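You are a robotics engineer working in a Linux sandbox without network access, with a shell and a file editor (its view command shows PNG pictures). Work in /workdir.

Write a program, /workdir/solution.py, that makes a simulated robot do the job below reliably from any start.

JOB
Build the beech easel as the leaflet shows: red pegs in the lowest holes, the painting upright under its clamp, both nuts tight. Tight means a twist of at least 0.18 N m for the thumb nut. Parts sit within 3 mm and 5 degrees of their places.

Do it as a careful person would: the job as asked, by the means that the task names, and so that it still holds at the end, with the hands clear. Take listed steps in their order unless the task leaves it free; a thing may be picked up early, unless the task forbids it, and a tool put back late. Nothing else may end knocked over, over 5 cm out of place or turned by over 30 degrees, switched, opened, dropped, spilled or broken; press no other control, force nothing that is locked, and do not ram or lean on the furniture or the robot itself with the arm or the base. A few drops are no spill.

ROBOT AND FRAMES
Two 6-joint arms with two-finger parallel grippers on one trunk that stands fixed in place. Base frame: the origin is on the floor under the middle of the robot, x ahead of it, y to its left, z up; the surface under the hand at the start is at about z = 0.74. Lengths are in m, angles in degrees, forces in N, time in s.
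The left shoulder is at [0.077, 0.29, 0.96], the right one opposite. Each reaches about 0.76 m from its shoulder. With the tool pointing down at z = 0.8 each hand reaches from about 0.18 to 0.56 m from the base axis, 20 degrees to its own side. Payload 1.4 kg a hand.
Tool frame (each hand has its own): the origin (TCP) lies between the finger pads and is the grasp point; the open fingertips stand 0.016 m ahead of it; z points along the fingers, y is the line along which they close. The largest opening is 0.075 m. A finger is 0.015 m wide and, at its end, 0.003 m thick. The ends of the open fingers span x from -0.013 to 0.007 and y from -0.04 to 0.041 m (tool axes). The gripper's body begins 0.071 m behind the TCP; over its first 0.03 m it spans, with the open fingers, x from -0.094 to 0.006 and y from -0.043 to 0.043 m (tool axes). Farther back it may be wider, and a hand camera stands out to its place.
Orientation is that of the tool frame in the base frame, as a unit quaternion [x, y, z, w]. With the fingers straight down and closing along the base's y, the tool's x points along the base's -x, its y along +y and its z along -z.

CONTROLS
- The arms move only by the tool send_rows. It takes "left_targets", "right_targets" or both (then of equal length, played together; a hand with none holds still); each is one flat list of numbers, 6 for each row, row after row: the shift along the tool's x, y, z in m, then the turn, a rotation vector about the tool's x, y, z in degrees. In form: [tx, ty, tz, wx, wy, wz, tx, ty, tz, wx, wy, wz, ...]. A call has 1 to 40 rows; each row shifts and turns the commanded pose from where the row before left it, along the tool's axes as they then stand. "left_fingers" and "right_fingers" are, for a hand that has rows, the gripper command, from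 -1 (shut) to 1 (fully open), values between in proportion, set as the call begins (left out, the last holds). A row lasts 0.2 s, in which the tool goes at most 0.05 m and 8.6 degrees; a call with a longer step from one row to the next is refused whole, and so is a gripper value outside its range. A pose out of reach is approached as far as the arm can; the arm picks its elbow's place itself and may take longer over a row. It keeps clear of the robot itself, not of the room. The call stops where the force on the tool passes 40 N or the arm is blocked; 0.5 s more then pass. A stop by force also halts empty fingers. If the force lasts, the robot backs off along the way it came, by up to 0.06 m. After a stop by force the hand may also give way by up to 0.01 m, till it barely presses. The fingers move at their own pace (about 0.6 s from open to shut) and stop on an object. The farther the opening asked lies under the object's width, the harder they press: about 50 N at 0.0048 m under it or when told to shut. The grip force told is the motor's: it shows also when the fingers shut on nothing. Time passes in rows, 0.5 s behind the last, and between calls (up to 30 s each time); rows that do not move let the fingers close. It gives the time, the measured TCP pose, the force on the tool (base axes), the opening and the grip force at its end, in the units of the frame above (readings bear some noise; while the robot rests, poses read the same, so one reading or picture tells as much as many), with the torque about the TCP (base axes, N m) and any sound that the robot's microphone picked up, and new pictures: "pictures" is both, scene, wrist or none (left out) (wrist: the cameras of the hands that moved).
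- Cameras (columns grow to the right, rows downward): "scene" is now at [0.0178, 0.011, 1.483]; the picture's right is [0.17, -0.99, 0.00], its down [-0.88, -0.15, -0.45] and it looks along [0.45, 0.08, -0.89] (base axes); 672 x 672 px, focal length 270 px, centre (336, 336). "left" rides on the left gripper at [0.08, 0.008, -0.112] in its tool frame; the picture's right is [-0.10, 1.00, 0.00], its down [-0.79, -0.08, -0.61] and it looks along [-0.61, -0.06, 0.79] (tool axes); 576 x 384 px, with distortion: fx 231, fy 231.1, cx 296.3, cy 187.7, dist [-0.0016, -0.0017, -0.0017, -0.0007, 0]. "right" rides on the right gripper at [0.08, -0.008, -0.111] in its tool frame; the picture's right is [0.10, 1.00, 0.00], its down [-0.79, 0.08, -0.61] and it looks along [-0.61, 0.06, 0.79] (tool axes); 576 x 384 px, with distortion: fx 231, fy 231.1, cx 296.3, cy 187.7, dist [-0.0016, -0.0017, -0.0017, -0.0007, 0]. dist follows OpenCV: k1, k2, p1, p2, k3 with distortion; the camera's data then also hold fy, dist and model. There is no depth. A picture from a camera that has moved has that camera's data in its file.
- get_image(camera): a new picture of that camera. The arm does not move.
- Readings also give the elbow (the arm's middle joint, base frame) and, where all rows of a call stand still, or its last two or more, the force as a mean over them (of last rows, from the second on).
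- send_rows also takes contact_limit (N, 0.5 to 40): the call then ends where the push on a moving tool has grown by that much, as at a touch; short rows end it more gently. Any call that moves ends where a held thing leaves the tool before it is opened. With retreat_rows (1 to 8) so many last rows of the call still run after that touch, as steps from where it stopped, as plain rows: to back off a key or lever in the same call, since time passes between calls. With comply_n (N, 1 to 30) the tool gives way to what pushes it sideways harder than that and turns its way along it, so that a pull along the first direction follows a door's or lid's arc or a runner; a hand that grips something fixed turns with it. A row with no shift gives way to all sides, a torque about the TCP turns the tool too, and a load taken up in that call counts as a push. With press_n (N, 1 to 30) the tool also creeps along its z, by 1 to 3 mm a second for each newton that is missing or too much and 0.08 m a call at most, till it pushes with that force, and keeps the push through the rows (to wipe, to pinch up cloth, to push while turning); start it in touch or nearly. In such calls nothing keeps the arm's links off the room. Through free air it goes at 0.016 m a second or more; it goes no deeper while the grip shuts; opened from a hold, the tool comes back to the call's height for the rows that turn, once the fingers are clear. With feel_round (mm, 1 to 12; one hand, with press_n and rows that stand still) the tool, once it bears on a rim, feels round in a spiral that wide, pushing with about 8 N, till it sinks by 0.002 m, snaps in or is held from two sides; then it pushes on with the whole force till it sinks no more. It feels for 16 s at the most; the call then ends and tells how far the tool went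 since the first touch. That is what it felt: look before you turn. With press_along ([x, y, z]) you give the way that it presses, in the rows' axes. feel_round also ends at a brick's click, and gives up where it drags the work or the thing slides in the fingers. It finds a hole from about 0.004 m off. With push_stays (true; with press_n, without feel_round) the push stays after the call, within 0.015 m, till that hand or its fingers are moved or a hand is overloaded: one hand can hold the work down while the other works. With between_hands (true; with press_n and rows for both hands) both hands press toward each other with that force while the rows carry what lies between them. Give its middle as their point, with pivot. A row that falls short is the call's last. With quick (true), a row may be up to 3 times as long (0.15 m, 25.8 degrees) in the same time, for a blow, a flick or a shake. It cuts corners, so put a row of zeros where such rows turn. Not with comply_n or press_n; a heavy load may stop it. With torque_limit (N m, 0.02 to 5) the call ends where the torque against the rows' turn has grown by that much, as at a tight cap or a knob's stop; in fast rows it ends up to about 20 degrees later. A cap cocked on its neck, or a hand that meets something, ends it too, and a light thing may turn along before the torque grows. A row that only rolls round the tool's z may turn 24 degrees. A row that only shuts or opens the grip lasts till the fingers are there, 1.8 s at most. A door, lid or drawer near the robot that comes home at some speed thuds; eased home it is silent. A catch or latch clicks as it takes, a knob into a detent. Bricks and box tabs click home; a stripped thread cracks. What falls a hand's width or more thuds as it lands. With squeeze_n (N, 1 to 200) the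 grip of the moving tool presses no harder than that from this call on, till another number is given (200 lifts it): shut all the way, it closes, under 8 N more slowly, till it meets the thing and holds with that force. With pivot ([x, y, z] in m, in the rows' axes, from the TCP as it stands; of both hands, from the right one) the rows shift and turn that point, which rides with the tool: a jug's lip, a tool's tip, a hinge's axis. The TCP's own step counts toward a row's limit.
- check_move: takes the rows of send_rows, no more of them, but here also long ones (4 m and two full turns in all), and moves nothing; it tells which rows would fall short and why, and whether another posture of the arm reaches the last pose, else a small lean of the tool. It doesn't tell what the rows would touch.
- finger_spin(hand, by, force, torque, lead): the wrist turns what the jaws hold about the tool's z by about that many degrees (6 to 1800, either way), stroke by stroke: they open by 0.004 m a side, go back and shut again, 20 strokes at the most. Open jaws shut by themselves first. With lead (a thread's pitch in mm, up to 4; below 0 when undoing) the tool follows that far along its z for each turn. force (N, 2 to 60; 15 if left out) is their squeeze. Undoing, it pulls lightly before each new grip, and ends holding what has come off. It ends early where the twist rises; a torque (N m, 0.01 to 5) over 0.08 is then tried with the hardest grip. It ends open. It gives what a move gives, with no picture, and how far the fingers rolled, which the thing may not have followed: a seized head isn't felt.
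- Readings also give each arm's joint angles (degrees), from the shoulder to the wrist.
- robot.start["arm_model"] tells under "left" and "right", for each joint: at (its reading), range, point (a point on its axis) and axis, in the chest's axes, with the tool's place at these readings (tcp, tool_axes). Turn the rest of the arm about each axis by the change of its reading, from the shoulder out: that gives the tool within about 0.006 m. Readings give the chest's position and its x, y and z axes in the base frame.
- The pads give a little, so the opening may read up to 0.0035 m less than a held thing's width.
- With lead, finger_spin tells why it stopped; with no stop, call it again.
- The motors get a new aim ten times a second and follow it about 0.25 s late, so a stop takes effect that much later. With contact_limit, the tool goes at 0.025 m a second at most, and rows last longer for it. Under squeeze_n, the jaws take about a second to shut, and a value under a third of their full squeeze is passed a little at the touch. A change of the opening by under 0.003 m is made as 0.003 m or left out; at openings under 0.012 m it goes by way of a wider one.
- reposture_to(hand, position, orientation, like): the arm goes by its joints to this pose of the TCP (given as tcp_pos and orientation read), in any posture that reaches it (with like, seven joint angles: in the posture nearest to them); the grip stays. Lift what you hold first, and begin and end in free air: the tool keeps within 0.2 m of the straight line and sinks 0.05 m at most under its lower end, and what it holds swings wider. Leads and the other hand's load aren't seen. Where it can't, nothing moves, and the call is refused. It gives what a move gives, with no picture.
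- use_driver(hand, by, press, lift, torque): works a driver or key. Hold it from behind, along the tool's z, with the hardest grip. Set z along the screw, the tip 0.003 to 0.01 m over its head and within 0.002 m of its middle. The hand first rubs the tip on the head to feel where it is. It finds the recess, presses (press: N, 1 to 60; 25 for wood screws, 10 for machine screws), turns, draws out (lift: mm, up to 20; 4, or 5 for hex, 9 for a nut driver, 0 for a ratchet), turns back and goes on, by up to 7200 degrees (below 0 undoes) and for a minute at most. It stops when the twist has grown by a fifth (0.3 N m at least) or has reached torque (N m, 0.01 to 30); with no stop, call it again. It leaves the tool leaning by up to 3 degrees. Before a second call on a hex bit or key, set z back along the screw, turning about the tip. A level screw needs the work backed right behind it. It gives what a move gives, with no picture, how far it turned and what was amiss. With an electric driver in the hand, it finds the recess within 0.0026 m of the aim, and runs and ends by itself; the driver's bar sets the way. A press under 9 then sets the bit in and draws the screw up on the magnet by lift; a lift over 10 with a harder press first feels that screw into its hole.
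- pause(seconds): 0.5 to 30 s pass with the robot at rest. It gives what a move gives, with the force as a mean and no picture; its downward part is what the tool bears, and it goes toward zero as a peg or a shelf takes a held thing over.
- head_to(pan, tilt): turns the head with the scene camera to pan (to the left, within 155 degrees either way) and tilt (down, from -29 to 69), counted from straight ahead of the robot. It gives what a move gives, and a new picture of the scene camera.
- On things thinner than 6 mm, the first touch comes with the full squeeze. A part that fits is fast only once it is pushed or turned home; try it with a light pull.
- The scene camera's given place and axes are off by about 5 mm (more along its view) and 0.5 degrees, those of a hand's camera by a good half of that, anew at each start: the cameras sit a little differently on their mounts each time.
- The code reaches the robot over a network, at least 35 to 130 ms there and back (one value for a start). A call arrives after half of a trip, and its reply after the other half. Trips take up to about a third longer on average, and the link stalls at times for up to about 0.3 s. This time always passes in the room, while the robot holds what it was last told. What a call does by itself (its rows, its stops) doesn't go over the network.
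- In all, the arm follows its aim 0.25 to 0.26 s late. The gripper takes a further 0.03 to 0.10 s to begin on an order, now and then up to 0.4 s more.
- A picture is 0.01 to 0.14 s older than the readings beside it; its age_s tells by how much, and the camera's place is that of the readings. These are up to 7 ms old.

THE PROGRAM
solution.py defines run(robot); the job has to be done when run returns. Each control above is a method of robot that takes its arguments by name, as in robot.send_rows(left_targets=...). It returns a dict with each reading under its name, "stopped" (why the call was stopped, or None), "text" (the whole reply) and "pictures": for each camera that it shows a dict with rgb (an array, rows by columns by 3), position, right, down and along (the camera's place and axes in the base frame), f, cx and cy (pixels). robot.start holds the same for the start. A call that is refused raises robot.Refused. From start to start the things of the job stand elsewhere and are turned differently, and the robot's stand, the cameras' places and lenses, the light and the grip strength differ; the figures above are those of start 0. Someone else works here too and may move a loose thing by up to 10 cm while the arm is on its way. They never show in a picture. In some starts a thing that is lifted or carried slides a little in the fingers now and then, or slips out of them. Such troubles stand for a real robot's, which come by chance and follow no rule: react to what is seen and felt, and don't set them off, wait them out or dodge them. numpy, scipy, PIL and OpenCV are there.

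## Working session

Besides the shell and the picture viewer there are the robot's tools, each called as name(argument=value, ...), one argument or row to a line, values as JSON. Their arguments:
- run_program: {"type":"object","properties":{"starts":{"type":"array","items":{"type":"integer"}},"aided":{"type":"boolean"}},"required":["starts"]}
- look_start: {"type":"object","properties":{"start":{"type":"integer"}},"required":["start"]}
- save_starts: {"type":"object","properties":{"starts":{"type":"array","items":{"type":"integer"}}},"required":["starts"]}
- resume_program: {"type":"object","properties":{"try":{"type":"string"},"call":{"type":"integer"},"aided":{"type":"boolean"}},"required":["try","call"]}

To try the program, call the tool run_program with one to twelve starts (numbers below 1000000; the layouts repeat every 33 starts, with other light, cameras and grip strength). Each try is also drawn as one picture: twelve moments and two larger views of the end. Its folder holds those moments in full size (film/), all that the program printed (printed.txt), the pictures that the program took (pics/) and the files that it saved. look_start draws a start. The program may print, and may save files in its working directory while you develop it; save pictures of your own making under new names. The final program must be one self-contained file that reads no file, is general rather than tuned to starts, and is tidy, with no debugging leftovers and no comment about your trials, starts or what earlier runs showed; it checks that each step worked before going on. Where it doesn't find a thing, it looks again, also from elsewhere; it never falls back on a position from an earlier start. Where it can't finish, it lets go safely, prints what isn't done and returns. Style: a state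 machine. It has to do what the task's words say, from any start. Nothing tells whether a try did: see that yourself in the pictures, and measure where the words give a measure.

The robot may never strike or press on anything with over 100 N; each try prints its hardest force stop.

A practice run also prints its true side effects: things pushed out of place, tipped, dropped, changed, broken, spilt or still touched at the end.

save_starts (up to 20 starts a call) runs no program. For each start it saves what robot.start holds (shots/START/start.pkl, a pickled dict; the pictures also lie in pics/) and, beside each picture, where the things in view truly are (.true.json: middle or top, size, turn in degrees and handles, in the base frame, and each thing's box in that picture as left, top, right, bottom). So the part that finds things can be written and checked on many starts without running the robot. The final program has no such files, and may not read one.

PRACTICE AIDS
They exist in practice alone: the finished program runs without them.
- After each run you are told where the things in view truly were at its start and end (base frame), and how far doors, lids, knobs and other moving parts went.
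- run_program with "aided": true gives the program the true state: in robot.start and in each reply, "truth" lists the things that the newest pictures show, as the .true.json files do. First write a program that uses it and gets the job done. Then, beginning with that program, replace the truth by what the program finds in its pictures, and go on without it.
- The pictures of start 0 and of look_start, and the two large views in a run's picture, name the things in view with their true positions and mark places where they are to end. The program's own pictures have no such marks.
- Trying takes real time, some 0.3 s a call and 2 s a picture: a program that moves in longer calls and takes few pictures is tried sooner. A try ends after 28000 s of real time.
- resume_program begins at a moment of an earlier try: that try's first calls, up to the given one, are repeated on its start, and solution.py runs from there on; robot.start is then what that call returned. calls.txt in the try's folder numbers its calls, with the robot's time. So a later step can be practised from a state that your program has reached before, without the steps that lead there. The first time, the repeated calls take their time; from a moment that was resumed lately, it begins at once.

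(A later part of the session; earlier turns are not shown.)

```bash
cd /workdir/dev; sed -n 1,420p builder.py
```

```text
# ---------------------------------------------------------------- the job, as a state machine

class Builder:
    """Each state is a method that does one step and gives the next state."""
    MOST_STEPS, MOST_TROUBLES, POKES = 900, 16, 4

    def __init__(self, robot):
        self.world = World(robot.start)
        self.arms, self.planner, self.finder = Arms(robot, self.world), Planner(self.world), Finder(self.world)
        self.start, self.move, self.state, self.troubles = robot.start, None, self.survey, 0
        self.route, self.engaged, self.repeats, self.replans, self.flaws = [], False, 0, 0, []
        self.pokes_left = {}

    def run(self):
        for count in itertools.count():
            if count == self.MOST_STEPS:
                self.state = self.give_up
            self.step()
            if self.state is None:
                return

    def step(self):
        try:
            self.state = self.state()
        except Exception as trouble:
            print(f'Trouble: {trouble}.')
            self.troubles += 1
            self.state = self.recover if self.troubles < self.MOST_TROUBLES else self.give_up

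    # -------- helpers

    def look(self, reply, camera):
        """Learns from the picture in a reply, and notes the loose parts that are not where they were."""
        picture = Picture(reply['pictures'][camera])
        support = self.world.look(picture, camera)
        doubtful = [part for part, share in support.items() if self.world.free(part) and share < 0.4]
        if doubtful:
            self.finder.check(picture, camera, doubtful)
        return picture

    def watch(self, reply):
        """Learns from the working hand's picture in a reply, and from one of the hand that looks on."""
        other = OTHER[self.move.hand]
        self.look(reply, self.move.hand)
        if self.move.watched:
            self.look(self.arms.robot.get_image(camera=other), other)

    def scan(self, reply, camera):
        """Looks, and tries to find the lost parts in the same picture."""
        picture = self.look(reply, camera)
        if camera == 'scene':
            self.finder.check(picture, camera, [part for part in self.planner.loose() if not part.shy], strict=True)
        while self.finder.lost() and self.finder.find(picture, camera):
            self.world.look(picture, camera)
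        return picture

    def overview(self):
        for hand in HANDS:
            self.park(hand)
        reply = self.arms.call('head_to', pan=0, tilt=58)
        self.world.aim_head(Picture(reply['pictures']['scene']))
        return self.scan(reply, 'scene')

    def space(self, hand, opening=None):
        world, held = self.world, self.world.held(hand)
        load = carried(held.local(), part_balls(held.kind)) if held else None
        other, its = whole_arm(OTHER[hand], world.tools[OTHER[hand]].angles()), world.held(OTHER[hand])
        obstacles = self.planner.obstacles().add_part(its.kind, its.pose()) if its else self.planner.obstacles()
        return Space(hand, opening or world.opening[hand], obstacles, load, other)

    def park(self, hand):
        if np.abs(self.world.tools[hand].angles() - parked(hand)).max() > 8:
            self.arms.travel(hand, self.space(hand), parked(hand))

    def back_off(self, hand):
        """Takes a hand that is close to something a little way toward more room, backward if that will do."""
        space, tool = self.space(hand), self.world.tools[hand]
        ways = unit(np.array([-tool.pose()[:3, 2] * back + aside for back in (1, 0) for aside in (UP, X, -X, Y, -Y)]) + 1e-6)
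        poses = at(np.vstack([-tool.pose()[:3, 2], ways])[:, None] * np.array([[0.01], [0.02], [0.03]])) @ tool.pose()
        q = ik(hand, poses)
        good = np.nonzero((joint_margin(q - tool.offset()) > 0.7).all(1))[0]
        if len(good) and space.clearance(tool.angles()[None])[0] < 0.012:
            room = np.minimum(space.clearance(q[good].reshape(-1, 6)), 0.025).reshape(-1, 3).sum(1) + 0.01 * (good == 0)
            self.arms.glide(hand, poses[good[room.argmax()], -1], stride=0.01)

    def reach(self, hand, pose, stand_off, opening=None):
        """Travels to the first of some steps back from a pose that is free and within reach."""
        space, tool = self.space(hand, opening), self.world.tools[hand]
        q = ik(hand, np.array([back(pose) for back in stand_off] + [pose]))
        good = joint_margin(q - tool.offset()) > 2
        good[good] = space.clearance(q[good]) > 0.012
        return self.arms.travel(hand, space, q[good.argmax() if good.any() else -1], opening=opening, pictures='wrist')

    # -------- states

    def survey(self):
        for hand in HANDS:
            self.world.fit(Picture(self.start['pictures'][hand]), hand, [self.world.tools[hand]]).accept()
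            self.arms.rebase(hand)
        self.start = None
        self.finder.map_table(self.overview())
        return self.search if self.finder.lost() else self.settle_site

    def settle_site(self):
        if self.finder.lost() or not self.planner.choose_site():
            raise Trouble('there is no place within reach to build the easel')
        return self.choose

    def search(self):
        """Looks for the lost parts from the head, then from the hands, nearest to where they were last first."""
        if self.planner.site is not None:
            self.overview()
        views = [(hand, q) for hand in HANDS for q in lookouts(hand)]
        while self.finder.lost() and views:
            last = self.finder.lost()[0].nominal[:3, 3] * [1, 1, 0]
            hand, q = views.pop(int(np.argmin([norm(fk(*view)[:3, 3] - last) for view in views])))
            self.park(OTHER[hand])
            if self.space(hand).clearance(q[None])[0] > 0.02:
                self.scan(self.arms.travel(hand, self.space(hand), q, pictures='wrist'), hand)
        if self.finder.lost():
            for part in self.finder.lost():
                part.upset = True
            raise Trouble(f'the {self.finder.lost()[0].kind.name} is not to be seen')
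        if self.planner.site is None:
            self.finder.map_table(self.overview())
            return self.settle_site
        return self.choose

    def choose(self):
        if any(self.pokes_left.values()):
            return self.tend
        kind = next((kind for kind in KINDS.values() if self.planner.open_seats(kind)), None)
        if kind is None:
            return self.finish
        if self.finder.lost():
            return self.search
        self.move = self.planner.next_move(kind)
        if self.move is None:
            raise Trouble(f'no way to take the {kind.name}')
        self.park(OTHER[self.move.hand])
        return self.approach

    def approach(self):
        """Brings the open hand over the part; plans anew if the part is not as expected."""
        move, hand, part = self.move, self.move.hand, self.move.part
        planned = self.grip_pose()
        reply = self.reach(hand, planned @ shift(z=-move.grasp.overlap - 0.012),
                           [lambda T: shift(z=0.04) @ T @ shift(z=-0.01), lambda T: shift(z=0.02) @ T], self.opening(0))
        for close in (False, True):
            if close:
                reply = self.arms.glide(hand, self.grip_pose() @ shift(z=-move.grasp.overlap - 0.012), pictures='wrist')
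            picture = self.look(reply, hand)
            if part.upset and part.kind.round:
                self.finder.review(picture, hand, part)
            elif part.found:
                self.finder.check(picture, hand, [part], strict=not close and self.replans < 2)
            if self.finder.lost():
                self.scan(reply, hand)
            distance, angle = gap(self.grip_pose(), planned)
            if not part.found or distance > 0.03 or angle > 8:
                self.replans += 1
                if self.replans % 5 == 0:
                    raise Trouble(f'the {part.kind.name} is not where it seems to be')
                return self.choose
        if self.finder.lost() and self.replans < 2:
            self.replans += 1
            return self.search
        move.origin, self.replans = part.pose() @ move.swing, 0
        return self.rake if move.raked else self.take

    def opening(self, which):
        """The opening for taking (0) or leaving (1) the part."""
        return float(min(self.move.grasp.width + self.move.slack[which], FULL_OPENING))

    def grip_pose(self):
        return self.move.part.pose() @ self.move.swing @ self.move.grasp.poses

    def empty(self):
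        return self.world.opening[self.move.hand] < self.move.grasp.width - 0.005

    def close_on(self, slack):
        """Puts the fingers round the part and shuts them; tells whether they got there."""
        move, hand, part = self.move, self.move.hand, self.move.part
        tool, grip = self.world.tools[hand], self.grip_pose()
        before = grip @ shift(z=-move.grasp.overlap - 0.005)
        if slack < 0.02:
            self.arms.settle(hand, before, within(grip, (4, slack / MM / 10, 4), 3), tries=3)
        self.arms.glide(hand, before, grip @ shift(z=-0.003), stride=0.008)
        self.arms.settle(hand, grip, within(grip, (1.5, 1.5, 1.0), 1.5))
        error = twist(grip, tool.pose()) * [1, 0, 1, 0, 1, 0]
        if norm(error[:3]) > 0.006:
            self.arms.glide(hand, tool.pose() @ shift(z=-0.015), learn=False)
            self.arms.learned[hand][:] = 0
            return False
        self.arms.grip(hand, 0.0, squeeze_n=part.kind.squeeze)
        if self.empty():
            part.lose()
        if self.empty() or self.world.opening[hand] > move.grasp.width + 0.002:
            raise Trouble(f'the {part.kind.name} is not rightly between the fingers')
        doubt = spread((1.2, part.kind.give, 1.2), (2.2 * part.kind.give, 2.0, 1.5 * part.kind.give))
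        part.fix(tool, inv(move.grasp.poses @ twisted(error)), doubt, np.zeros(3))
        part.seat = None
        return True

    def take(self):
        move, hand, part = self.move, self.move.hand, self.move.part
        if not self.close_on(move.slack[0]):
            move.misses += 1
            part.stir(part.play())
            if move.misses > 1:
                raise Trouble(f'the fingers do not get round the {part.kind.name}')
            return self.approach
        self.look(self.arms.glide(hand, shift(z=Planner.LIFT) @ self.world.tools[hand].pose(), pictures='wrist'), hand)
        return self.lay if move.seat is None or part is self.world.sill else self.offer

    def rake(self):
        """Lays the shut fingers over the part and draws it along the table."""
        move, hand, part = self.move, self.move.hand, self.move.part
        over, pull = self.grip_pose(), at(move.target[:3, 3] - move.origin[:3, 3])
        self.arms.glide(hand, shift(z=0.004) @ over, stride=0.008)
        self.arms.settle(hand, over, within(SAME, 2, 3), tries=2)
        low = shift(z=-0.006) @ over
        way = ik(hand, np.vstack([line(over, low, 0.002), line(low, pull @ low, 0.004)]))
        press = self.arms.beyond(hand, way[0], -2.5 * UP)
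        self.arms.follow(hand, way + press * np.minimum(np.arange(len(way)) / 4, 1)[:, None], learn=False)
        self.arms.glide(hand, shift(z=0.03) @ pull @ over)
        part.lay(move.target, on_table(10, 10))
        part.found, part.moves = False, part.moves + 1
        return self.search

    def target(self, move=None):
        move = move or self.move
        return move.target if move.seat is None else self.planner.easel() @ move.target

    def holding_at(self, pose):
        """The tool's pose that puts the held part at a pose."""
        return pose @ inv(self.move.part.local())

    def lay(self):
        move, hand, part = self.move, self.move.hand, self.move.part
        self.look(self.reach(hand, self.holding_at(shift(z=0.02) @ self.target()), [lambda T: shift(z=0.015) @ T]), hand)
        self.arms.glide(hand, *[self.holding_at(shift(z=z) @ self.target()) for z in (0.01, -0.002)], stride=0.006, learn=False)
        T = part.pose()
        level = at(T[:3, 3] * [1, 1, 0]) @ rz(heading((T @ inv(self.target()))[:3, 0])) @ at(self.target()[:3, 3] * [-1, -1, 0]) @ self.target()
        if move.seat is None:
            part.lay(level, on_table(1.5, 1.5))
            part.moves += 1
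        else:
            part.lay(level @ inv(move.target), on_table(1.5, 1.5))
            part.seat = move.seat
        return self.release

    def socket(self):
        """The easel's frame, shifted as the parts that are to take the held one, or its next corner, stand."""
        move, easel, kind = self.move, self.planner.easel(), self.move.part.kind
        points = apply(kind.seats[move.seat], kind.mouths - kind.way_in * kind.entry * (len(self.route) > 0))
        if self.route and self.route[0].alone:
            points = points[points[:, 0] * self.route[0].corner[0] > 0]
        takers, shifts = [part for part in self.world.parts if part.kind.name == kind.taker], []
        for point in points if takers else ():
            taker = min(takers, key=lambda part: abs(part.nominal[0, 3] - point[0]))
            shifts.append(apply(taker.pose() @ inv(taker.nominal), point) - apply(easel, point))
        return at(np.mean(shifts, 0)) @ easel if shifts else easel

    def stance(self, easel, corner, step):
        """The tool's pose for a step of a route."""
        return self.holding_at(easel @ displacement(self.move.part.kind.seats[self.move.seat], corner, step) @ self.move.target)

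    def point(self, corner):
        """Where a corner of the held part is."""
        move = self.move
        return apply(move.part.pose() @ inv(move.target) @ move.part.kind.seats[move.seat], corner * MM)

    def offset(self, easel, corner):
        """How far a corner of the held part is from its place (mm)."""
        return apply(inv(easel @ self.move.part.kind.seats[self.move.seat]), self.point(corner)) / MM - corner

    def height(self, corner=None):
        """How far the held part, or a corner of it, still has to go in (mm)."""
        kind = self.move.part.kind
        return np.max(-self.offset(self.socket(), kind.mouths / MM if corner is None else corner) @ kind.way_in)

    def astray(self):
        """How far the held part is beside its way in (mm)."""
        kind = self.move.part.kind
        return norm(self.offset(self.socket(), kind.mouth / MM) * (1 - np.abs(kind.way_in)))

    def reach_step(self, easel, corner, step):
        hand, way, wall = self.move.hand, np.abs(self.move.part.kind.way_in), np.abs(step.wall)
        tolerance = within(easel, 0.35 + 0.5 * way, 2) if step.fine else within(easel, 0.9 - 0.3 * way + 0.5 * wall, (2, 2, 0.7))
        pose, now, above = self.stance(easel, corner, step), self.world.tools[hand].pose(), (self.offset(easel, corner) - step.offset)[2] * MM
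        if step.dip:
            self.arms.dip(hand, self.point(corner), above)
        elif step.press:
            way = ik(hand, np.vstack([line(now, shift(z=-above) @ now, 0.0015), line(shift(z=-above) @ now, pose, 0.0015)]))
            self.arms.wipe(hand, way, self.point(corner), step.press, easel[:3, :3] @ step.wall,
                           lambda: easel[:3, :3] @ (self.offset(easel, corner) - step.offset) * MM)
        else:
            self.arms.settle(hand, pose, tolerance, self.point(corner), step.tries)
        self.note(easel, corner, step)

    def note(self, easel, corner, step):
        pass

    def offer(self):
        """Chooses a route that the arm can follow and brings the part to its beginning."""
        move, hand, kind = self.move, self.move.hand, self.move.part.kind
        tool, easel, routes, costs = self.world.tools[hand], self.planner.easel(), routes_of(kind.name, move.seat), []
        space = Space(hand, self.world.opening[hand], self.planner.obstacles())
        for k, route in enumerate(routes):
            poses = np.array([self.stance(easel, stage.corner, step) for stage in route for step in stage.steps])
            cost = reach_cost(hand, poses, tool.offset())
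            if np.isfinite(cost):
                cost += room_cost(space.clearance(ik(hand, poses)).min() + 0.003)
            lever = norm(self.point(route[0].corner) - tool.pose()[:3, 3])
            costs.append(min(cost, 50) + 3 * move.tried.count(k) + lever / 0.004 + 0.1 * k)
        move.tried.append(int(np.argmin(costs)))
        self.route, self.engaged, self.repeats = list(routes[move.tried[-1]]), False, 0
        droop = 0.4 * norm(move.part.middle() - tool.pose()[:3, 3])
        back = [at(-easel[:3, :3] @ kind.way_in * distance) for distance in (0.025 + droop, 0.025, 0.012, 0.004)]
        if len(move.tried) > 1:
            return self.look_on if len(move.tried) % 2 else self.align
        if kind.name == 'painting':
            back = [at(easel[:3, :3] @ [0, -0.022, 0.02])] + back
        first = self.stance(easel, self.route[0].corner, self.route[0].steps[0])
        self.look(self.reach(hand, first, [lambda T, step=step: step @ T for step in back]), hand)
        return self.look_on

    def look_on(self):
        """Brings the free hand's camera to where it sees the joint from a second side."""
        move, hand, other, kind = self.move, self.move.hand, OTHER[self.move.hand], self.move.part.kind
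        easel, seated = self.planner.easel(), self.holding_at(self.target())
        poses = [self.stance(easel, stage.corner, step) for route in routes_of(kind.name, move.seat)[:4]
                 for stage in route for step in stage.steps]
        poses += [self.world.tools[hand].pose(), seated, seated @ shift(z=-0.04), at(-easel[:3, :3] @ kind.way_in * kind.entry / 2) @ seated]
        if kind.name == 'nut':
            poses += list(about(self.target()[:3, 3], rz(np.arange(-200, 60, 20))) @ seated)
        busy = np.vstack([whole_arm(hand, q) for q in ik(hand, np.array(poses)) if np.isfinite(q).all()])
        busy = busy[np.unique(np.round(busy / 0.02), axis=0, return_index=True)[1]]
        backs = (0.003, 0.012, 0.02) if kind.name == 'peg' else (0.003,)
        points = np.vstack([apply(easel @ kind.seats[move.seat], kind.mouths - kind.way_in * (kind.entry + back)) for back in backs]
                           + [self.point(kind.mouths / MM + 3 * kind.way_in)])
        goal = self.planner.vantage(other, points, busy, easel[:3, 0] * (kind.name == 'painting'))
        if goal is not None:
            self.look(self.arms.travel(other, self.space(other), goal, pictures='wrist'), other)
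            move.watched = True
        return self.align

    def align(self):
        hand, kind, stage = self.move.hand, self.move.part.kind, self.route[0]
        if not self.world.sill.found:
            raise Trouble('the sill is not where it was laid')
        self.arms.rebase(hand)
        easel = self.socket()
        above = at(-easel[:3, :3] @ kind.way_in * (0 if self.engaged else 0.004)) @ self.stance(easel, stage.corner, stage.steps[0])
        self.watch(self.arms.glide(hand, above, stride=0.004, swing=1.5, pictures='wrist'))
        return self.insert

    def insert(self):
        hand, stage, start = self.move.hand, self.route[0], self.socket()
        easel, learned = start, self.arms.learned[hand].copy()
        for step in stage.steps:
            self.reach_step(easel, stage.corner, step)
            if step.fine:
                self.watch(self.arms.robot.get_image(camera=hand))
                start = easel = self.socket()
                self.reach_step(easel, stage.corner, step)
            beyond = np.clip(self.offset(easel, stage.corner) * step.wall - 0.5, -1.5, 8)
            easel = easel @ at(beyond * step.wall * MM)
        self.arms.learned[hand] = learned
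        self.world.jolt(easel[:3, 3] - start[:3, 3])
        self.watch(self.arms.grip(hand, 0.0, squeeze_n=self.move.part.kind.squeeze, pictures='wrist'))
        self.note(self.socket(), stage.corner, None)
        if self.height(stage.corner if stage.alone else None) < stage.below and (stage is not self.route[-1] or self.astray() < 6):
            self.route, self.engaged, self.repeats = self.route[1:], True, 0
            return self.align if self.route else self.screw if self.move.part.kind.name == 'nut' else self.slide
        self.repeats += 1
        return self.align if self.engaged and self.repeats < 3 else self.withdraw

    def slide(self):
        """Takes a part down the uprights a short stretch at a time, and eases it back where it binds."""
        hand, kind, before = self.move.hand, self.move.part.kind, self.height()
        if before < 22:
            return self.seat
        easel, mouth = self.socket(), kind.mouth / MM
        stretch = 12 if kind.entry / MM - before < 45 or before < 45 or self.repeats else 22
        here, goal = [Step(-kind.way_in * height) for height in (before + 3 * (self.repeats > 0), before - stretch)]
        self.reach_step(easel, mouth, here)
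        reply = self.arms.glide(hand, self.stance(easel, mouth, goal), stride=0.004, learn=False, pictures='wrist')
        self.world.jolt(NIL)
        self.watch(reply)
        self.note(self.socket(), mouth, None)
        self.repeats = 0 if self.height() < before - 0.5 * stretch else self.repeats + 1
        return self.slide if self.repeats < 6 else self.let_go

    def seat(self):
        """Takes the entered part the rest of the way."""
        move, hand, part = self.move, self.move.hand, self.move.part
        mouth = part.kind.mouth / MM
        for push in (1.0, 2.5, 4.0):
            easel = self.socket()
            reply = self.arms.lean(hand, self.stance(easel, mouth, HOME.get(part.kind.name, Step(NIL))), self.point(mouth),
                                   easel[:3, :3] @ part.kind.way_in * push, pictures='wrist')
            self.world.jolt(NIL)
            self.watch(reply)
            self.note(self.socket(), mouth, None)
            if self.height() < 1.8:
                part.fix(self.world.sill, move.target, part.kind.play, apply(move.target, part.kind.mouth))
                part.seat = move.seat
                return self.drag if part.kind.name == 'dipper rail' else self.release
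        return self.let_go

    def drag(self):
        """Takes the base by its rail back to its site, if the fitting of its parts has pushed it off."""
        hand, sill = self.move.hand, self.world.sill
        tool = self.world.tools[hand]
        self.arms.relax(hand)
        for _ in range(2):
            home, held = self.planner.way_home(hand), inv(tool.pose()) @ sill.pose()
```

```bash
cd /workdir/dev; sed -n 421,900p builder.py
```

```text
            if home is not None:
                reply = self.arms.glide(hand, home, stride=0.004, swing=1.5, learn=False, pictures='wrist')
                T = tool.pose() @ held
                sill.fix(None, shift(*T[:2, 3], TABLE_Z) @ rz(heading(T[:3, 0])), on_table(3, 2))
                self.watch(reply)
        return self.release

    def let_go(self):
        """Leaves a part that has entered but is not home to find its own way."""
        move, part, sill = self.move, self.move.part, self.world.sill
        sinks = np.abs(part.kind.way_in) * min(self.height(), 6)
        part.fix(sill, inv(sill.pose()) @ part.pose(), spread(1.5 + sinks, 1.5))
        part.seat = move.seat
        return self.release

    def arc(self, turn, height, stride):
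        """Joint angles that take the hand round the stud by up to so much, as far as there is room."""
        move, hand, easel = self.move, self.move.hand, self.socket()
        tool, angles = self.world.tools[hand], steps(0, turn, stride)
        lag = heading((inv(easel) @ tool.pose())[:3, 1]) - heading((move.target @ move.grasp.poses)[:3, 1])
        move.target = move.target @ rz(lag)
        heights = shift(z=(height + PITCH * np.minimum(angles, 0) / 360) * MM)
        q = ik(hand, easel @ heights @ move.target @ rz(angles) @ move.grasp.poses)
        other = whole_arm(OTHER[hand], self.world.tools[OTHER[hand]].angles())
        good = joint_margin(q - tool.offset()) > 4
        if good.any():
            good[good] = Space(hand, 0.04, self.planner.obstacles([move.part]), other=other).clearance(q[good]) > -0.002
        count = int(np.argmin(np.r_[True, good[1:], False]))
        move.target = move.target @ rz(angles[count - 1])
        return q[:count], abs(angles[count - 1])

    def nearly_down(self):
        return min(self.height(), THREAD - PITCH * self.move.turned / 360) < 0.75

    def screw(self):
        """One stroke. Near the thread's end it goes in short steps and presses, so that the easel does not turn along."""
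        move, hand, late = self.move, self.move.hand, self.nearly_down()
        self.arms.grip(hand, 0.0, squeeze_n=60 if late else 12)
        if self.empty():
            raise Trouble('the nut is not on its stud')
        way, angle = self.arc(-200, self.height(), 4 if late else 7.5)
        way, move.turned, move.strokes = np.vstack([way[:1], way[:1], way]), move.turned + angle, move.strokes + 1
        aims = np.array(self.arms.lead(hand, way)[0])
        push = np.array([self.arms.beyond(hand, q, -UP * min(k + 1, 3) / 3) for k, q in enumerate(way)])
        for rows in np.array_split(np.arange(len(way)), len(way) // 3 if late else 1):
            reply = self.arms.send(hand, aims[rows] + push[rows] * (14 + 4 * move.loaded if late else 3))
            twist_felt = reply[hand + '_wrist_torque'][2]
            move.loaded = move.loaded + 1 if twist_felt > 0.18 else 0
            self.tell(reply, late)
            if twist_felt > TIGHT or move.loaded > 3:
                return self.tight
        if move.turned > 3600 or move.strokes > 45:
            raise Trouble('the nut does not run down')
        return self.regrip

    def tell(self, reply, late):
        pass

    def regrip(self):
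        """Lets go of the nut and turns the hand back for the next stroke."""
        move, hand, part = self.move, self.move.hand, self.move.part
        tool, height = self.world.tools[hand], float(np.clip(self.height(), 0, 6))
        self.arms.relax(hand)
        part.fix(self.world.sill, shift(z=height * MM) @ move.target, spread((1.5, 1.5, 0.8), (0.5, 0.5, 0)))
        part.seat = move.seat
        self.world.jolt(NIL)
        self.arms.grip(hand, move.grasp.width + 0.013)
        self.watch(self.arms.follow(hand, self.arc(200, height, 7.5)[0], pictures='wrist'))
        seated = self.socket() @ shift(z=float(np.clip(self.height(), 0, 6)) * MM) @ move.target
        self.arms.settle(hand, seated @ move.grasp.poses, within(seated, 1.2, 1.5), tries=2)
        part.fix(tool, inv(tool.pose()) @ seated, spread((1, 0.3, 0.7), (0.5, 0.5, 0)))
        part.seat = None
        return self.screw

    def tight(self):
        move, part = self.move, self.move.part
        move.tight, move.loaded = self.height() < 1.5 and move.turned > 1400, 0
        self.world.swivel(self.point(NIL), 6)
        if not move.tight:
            return self.let_go if move.turned > 1400 else self.regrip
        part.fix(self.world.sill, move.target, part.kind.play)
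        part.seat = move.seat
        return self.release

    def withdraw(self):
        hand, kind, easel = self.move.hand, self.move.part.kind, self.socket()
        rise = kind.entry + (0.022 if kind.name == 'peg' else 0.01) - self.height() * MM
        self.arms.glide(hand, at(-easel[:3, :3] @ kind.way_in * rise) @ self.world.tools[hand].pose(), stride=0.004, learn=False)
        if len(self.move.tried) >= min(len(routes_of(kind.name, self.move.seat)) + 5, 9):
            raise Trouble(f'the {kind.name} does not go in')
        return self.offer

    def release(self):
        move, hand = self.move, self.move.hand
        tool = self.world.tools[hand]
        self.arms.relax(hand)
        self.arms.grip(hand, self.opening(1))
        reply = self.arms.glide(hand, tool.pose() @ shift(z=-move.grasp.overlap - 0.008), stride=0.01, pictures='wrist')
        if move.tipped:
            move.part.lose()
            return self.search
        self.look(reply, hand)
        return self.choose if move.seat is None or move.part is self.world.sill else self.check

    def sighting(self):
        """The share of the part that its hand's last picture, or else one of the hand that looks on, shows in place."""
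        move = self.move
        shares = [self.world.support.get(move.part)]
        if move.watched:
            self.look(self.arms.robot.get_image(camera=OTHER[move.hand]), OTHER[move.hand])
            shares.append(self.world.support.get(move.part))
        return max((share for share in shares if share is not None), default=0.3)

    def check(self):
        """Goes on if the part that was let go sits in its place."""
        move, part, kind = self.move, self.move.part, self.move.part.kind
        seen = self.sighting() > 0.22
        if not seen and kind.entry > 0.05:
            part.fix(self.world.sill, move.target, 2 * kind.play, apply(move.target, kind.mouth))
        height, (most_high, most_astray) = self.height(), {'peg': (7, 10), 'painting': (2.2, 2.6)}.get(kind.name, (2.2, 5))
        in_place = height < most_high and self.astray() < most_astray
        if not (seen and move.tight if kind.name == 'nut' else in_place and (seen or move.retakes)):
            move.retakes += 1
            if move.retakes <= 3:
                return self.retake
            self.flaws.append(f'{kind.name} (does not sit right)')
            if height > most_high + 3:
                return self.give_up
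        part.fix(self.world.sill, move.target, kind.play, apply(move.target, kind.mouth))
        part.sure = True
        poked = {'clamp': 'painting', 'head rail': 'peg', 'nut': 'peg'}.get(kind.name)
        self.pokes_left.update({other: self.POKES for other in self.world.parts if other.kind.name == poked})
        if kind.name == 'peg' and height > 2.2:
            self.pokes_left[part] = self.POKES
        return self.choose

    def retake(self):
        """Takes hold again of a part that is in its seat but not in its place."""
        move, kind = self.move, self.move.part.kind
        move.swing = SAME
        if not self.close_on(move.slack[1]):
            return self.release
        self.watch(self.arms.robot.get_image(camera=move.hand))
        self.route, self.repeats = [], 0
        out = self.height() > routes_of(kind.name, move.seat)[0][-1].below or self.astray() > 5
        if kind.name == 'nut' and (self.entered() or not out):
            return self.regrip
        if out:
            return self.withdraw
        return self.slide if kind.entry > 0.05 or move.retakes == 1 and kind.name != 'painting' else self.withdraw

    def recheck(self):
        """Looks whether a part that has left the fingers at its seat has stayed there."""
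        move, part = self.move, self.move.part
        part.fix(self.world.sill, move.target, spread(1.5, 1.5), apply(move.target, part.kind.mouth))
        part.found, part.seat = True, move.seat
        self.look(self.arms.robot.get_image(camera=move.hand), move.hand)
        if self.sighting() > 0.5:
            return self.check
        part.lose()
        self.move = None
        return self.search

    def poking(self, back):
        """The tool's pose with the fingertips so far (mm) before the place of the poked part's front."""
        return self.socket() @ shift(y=-back * MM) @ self.move.target @ self.move.grasp.poses

    def forward(self):
        """How far the poked part's front stands before its place (mm)."""
        return max(-self.offset(self.socket(), self.move.part.kind.front)[1], 0)

    def tend(self):
        """Work on the easel makes the pegs creep out and the painting lean. This brings the shut fingers before one."""
        part = next(part for part, left in self.pokes_left.items() if left)
        self.pokes_left[part] -= 1
        self.move, self.route = self.planner.poke(part), []
        if self.move is None:
            return self.choose
        hand = self.move.hand
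        self.park(OTHER[hand])
        part.stir(spread((0, 4, 0), 0))
        self.arms.grip(hand, 0.0)
        self.look(self.reach(hand, self.poking(25), [lambda T: T @ shift(z=-0.02)]), hand)
        self.arms.rebase(hand)
        return self.brace if part.kind.name == 'peg' and self.pokes_left[part] < self.POKES - 1 else self.poke

    def brace(self):
        """Presses the sill down with the free hand, as the easel slides more easily than a peg that is far out."""
        move, hand, other = self.move, self.move.hand, OTHER[self.move.hand]
        busy = np.vstack([whole_arm(hand, q) for q in (self.world.tools[hand].angles(), ik(hand, self.poking(0)))])
        press = self.planner.brace(other, move.target[0, 3], busy[np.isfinite(busy).all(1)])
        if press is not None:
            self.arms.grip(other, 0.0)
            self.look(self.reach(other, self.planner.easel() @ shift(z=0.03) @ press, []), other)
            self.look(self.arms.glide(other, self.planner.easel() @ shift(z=0.01) @ press, stride=0.005, pictures='wrist'), other)
            pose, move.braced = self.planner.easel() @ press, True
            self.arms.glide(other, pose, stride=0.003, learn=False)
            self.arms.lean(other, pose, apply(pose, FINGER_Z[0] * MM * UP), -10 * UP)
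            self.world.jolt(NIL)
        return self.poke

    def unbrace(self):
        other = OTHER[self.move.hand]
        if self.move.braced:
            self.move.braced = False
            self.arms.relax(other)
            self.arms.glide(other, shift(z=0.03) @ self.world.tools[other].pose(), stride=0.008, learn=False)

    def poke(self):
        """Pushes a part home; how far the fingertips got tells whether it is."""
        move, hand, part = self.move, self.move.hand, self.move.part
        tool, tip, peg = self.world.tools[hand], FINGER_Z[0] * MM * UP, part.kind.name == 'peg'
        self.look(self.arms.glide(hand, self.poking(max(self.forward() + 5, 14)), stride=0.004, swing=1.5, pictures='wrist'), hand)
        before, easel = self.poking(self.forward() + 5), self.socket()
        self.arms.settle(hand, before, within(easel, (1, 1.5, 0.7), 2), apply(before, tip), tries=4 if peg else 1)
        self.note_poke()
        self.arms.glide(hand, self.poking(0), stride=0.0015, learn=False)
        push = easel[:3, :3] @ [0, 1, 0.2 * peg] * (6.0 if move.braced else 2.2 if peg else 1.2)
        reply = self.arms.lean(hand, self.poking(0), apply(tool.pose(), tip), push, pictures='wrist')
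        part.fix(self.world.sill, move.target, part.kind.play + spread((0, 3, 0), 0))
        self.world.jolt(NIL)
        self.look(reply, hand)
        short = (apply(self.poking(0), tip) - apply(tool.pose(), tip)) @ easel[:3, 1] / MM
        self.note_poke()
        part.fix(self.world.sill, shift(y=-np.clip(short, 0, 18) * MM) @ move.target, part.kind.play + spread((0, 1, 0), 0))
        self.arms.relax(hand)
        self.look(self.arms.glide(hand, self.poking(25), stride=0.004, pictures='wrist'), hand)
        if -3.5 < short < (0.7 if peg and not move.braced else 2.4) and (self.forward() < 3 or not peg):
            part.fix(self.world.sill, move.target, part.kind.play)
            del self.pokes_left[part]
        self.unbrace()
        return self.choose

    def note_poke(self):
        pass

    def entered(self):
        """Whether the held part is so far into its seat that it would stay there."""
        move = self.move
        if not move.tried or not self.world.sill.found:
            return False
        deep = self.height() < move.part.kind.entry / MM - 4
        return deep and (self.astray() < 5 or move.retakes > 0) or move.turned > 360 and self.astray() < 8

    def recover(self):
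        """Frees the hand after trouble: a part that is still held is laid on the table."""
        move = self.move
        if move is None:
            return self.search
        hand, part = move.hand, move.part
        with contextlib.suppress(Trouble):
            self.unbrace()
            self.park(OTHER[hand])
        move.watched = False
        self.arms.rebase(hand)
        if self.world.held(hand) and not self.empty():
            return self.let_go if self.entered() else self.put_down
        if self.world.held(hand):
            part.lose()
        elif part.seat is None and part.found:
            self.planner.failed.append((hand, self.grip_pose()))
        self.arms.grip(hand, self.opening(0))
        self.move = None
        self.back_off(hand)
        if part.found or not move.tried or gap(self.world.tools[hand].pose(), self.target(move) @ move.grasp.poses)[0] > 0.07:
            return self.search
        self.move = move
        return self.recheck

    def put_down(self):
        move, hand = self.move, self.move.hand
        if move.tried:
            back, move.tried = -self.planner.easel()[:3, :3] @ move.part.kind.way_in, []
            self.look(self.arms.glide(hand, at(0.015 * back) @ self.world.tools[hand].pose(), stride=0.004, pictures='wrist'), hand)
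        if move.seat is None:
            move.shunned.append(move.target)
        place = self.planner.put_down(move)
        if place is None:
            raise Trouble(f'there is no place to put the {move.part.kind.name} down')
        move.target, move.seat, move.slack, move.tipped = place, None, (move.slack[0], Planner.SLACKS[1]), False
        return self.lay

    def finish(self):
        self.overview()
        return self.report

    def give_up(self):
        """Sets down what is held as well as can be, and takes the hands away."""
        with contextlib.suppress(Trouble):
            state = self.recover() if any(map(self.world.held, HANDS)) else None
            while state in (self.put_down, self.lay, self.let_go, self.release):
                state = state()
        for hand in HANDS:
            with contextlib.suppress(Trouble):
                if self.world.held(hand):
                    self.world.held(hand).lose()
                    self.arms.grip(hand, FULL_OPENING)
                self.park(hand)
        return self.report

    def report(self):
        undone = [part.kind.name for part in self.world.parts if part.seat is None] + self.flaws
        undone += [f'{part.kind.name} (may not be pushed home)' for part in self.pokes_left]
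        print(f'Not done: {", ".join(undone)}.' if undone else 'Done: the easel is built.')


def run(robot):
    Builder(robot).run()
```

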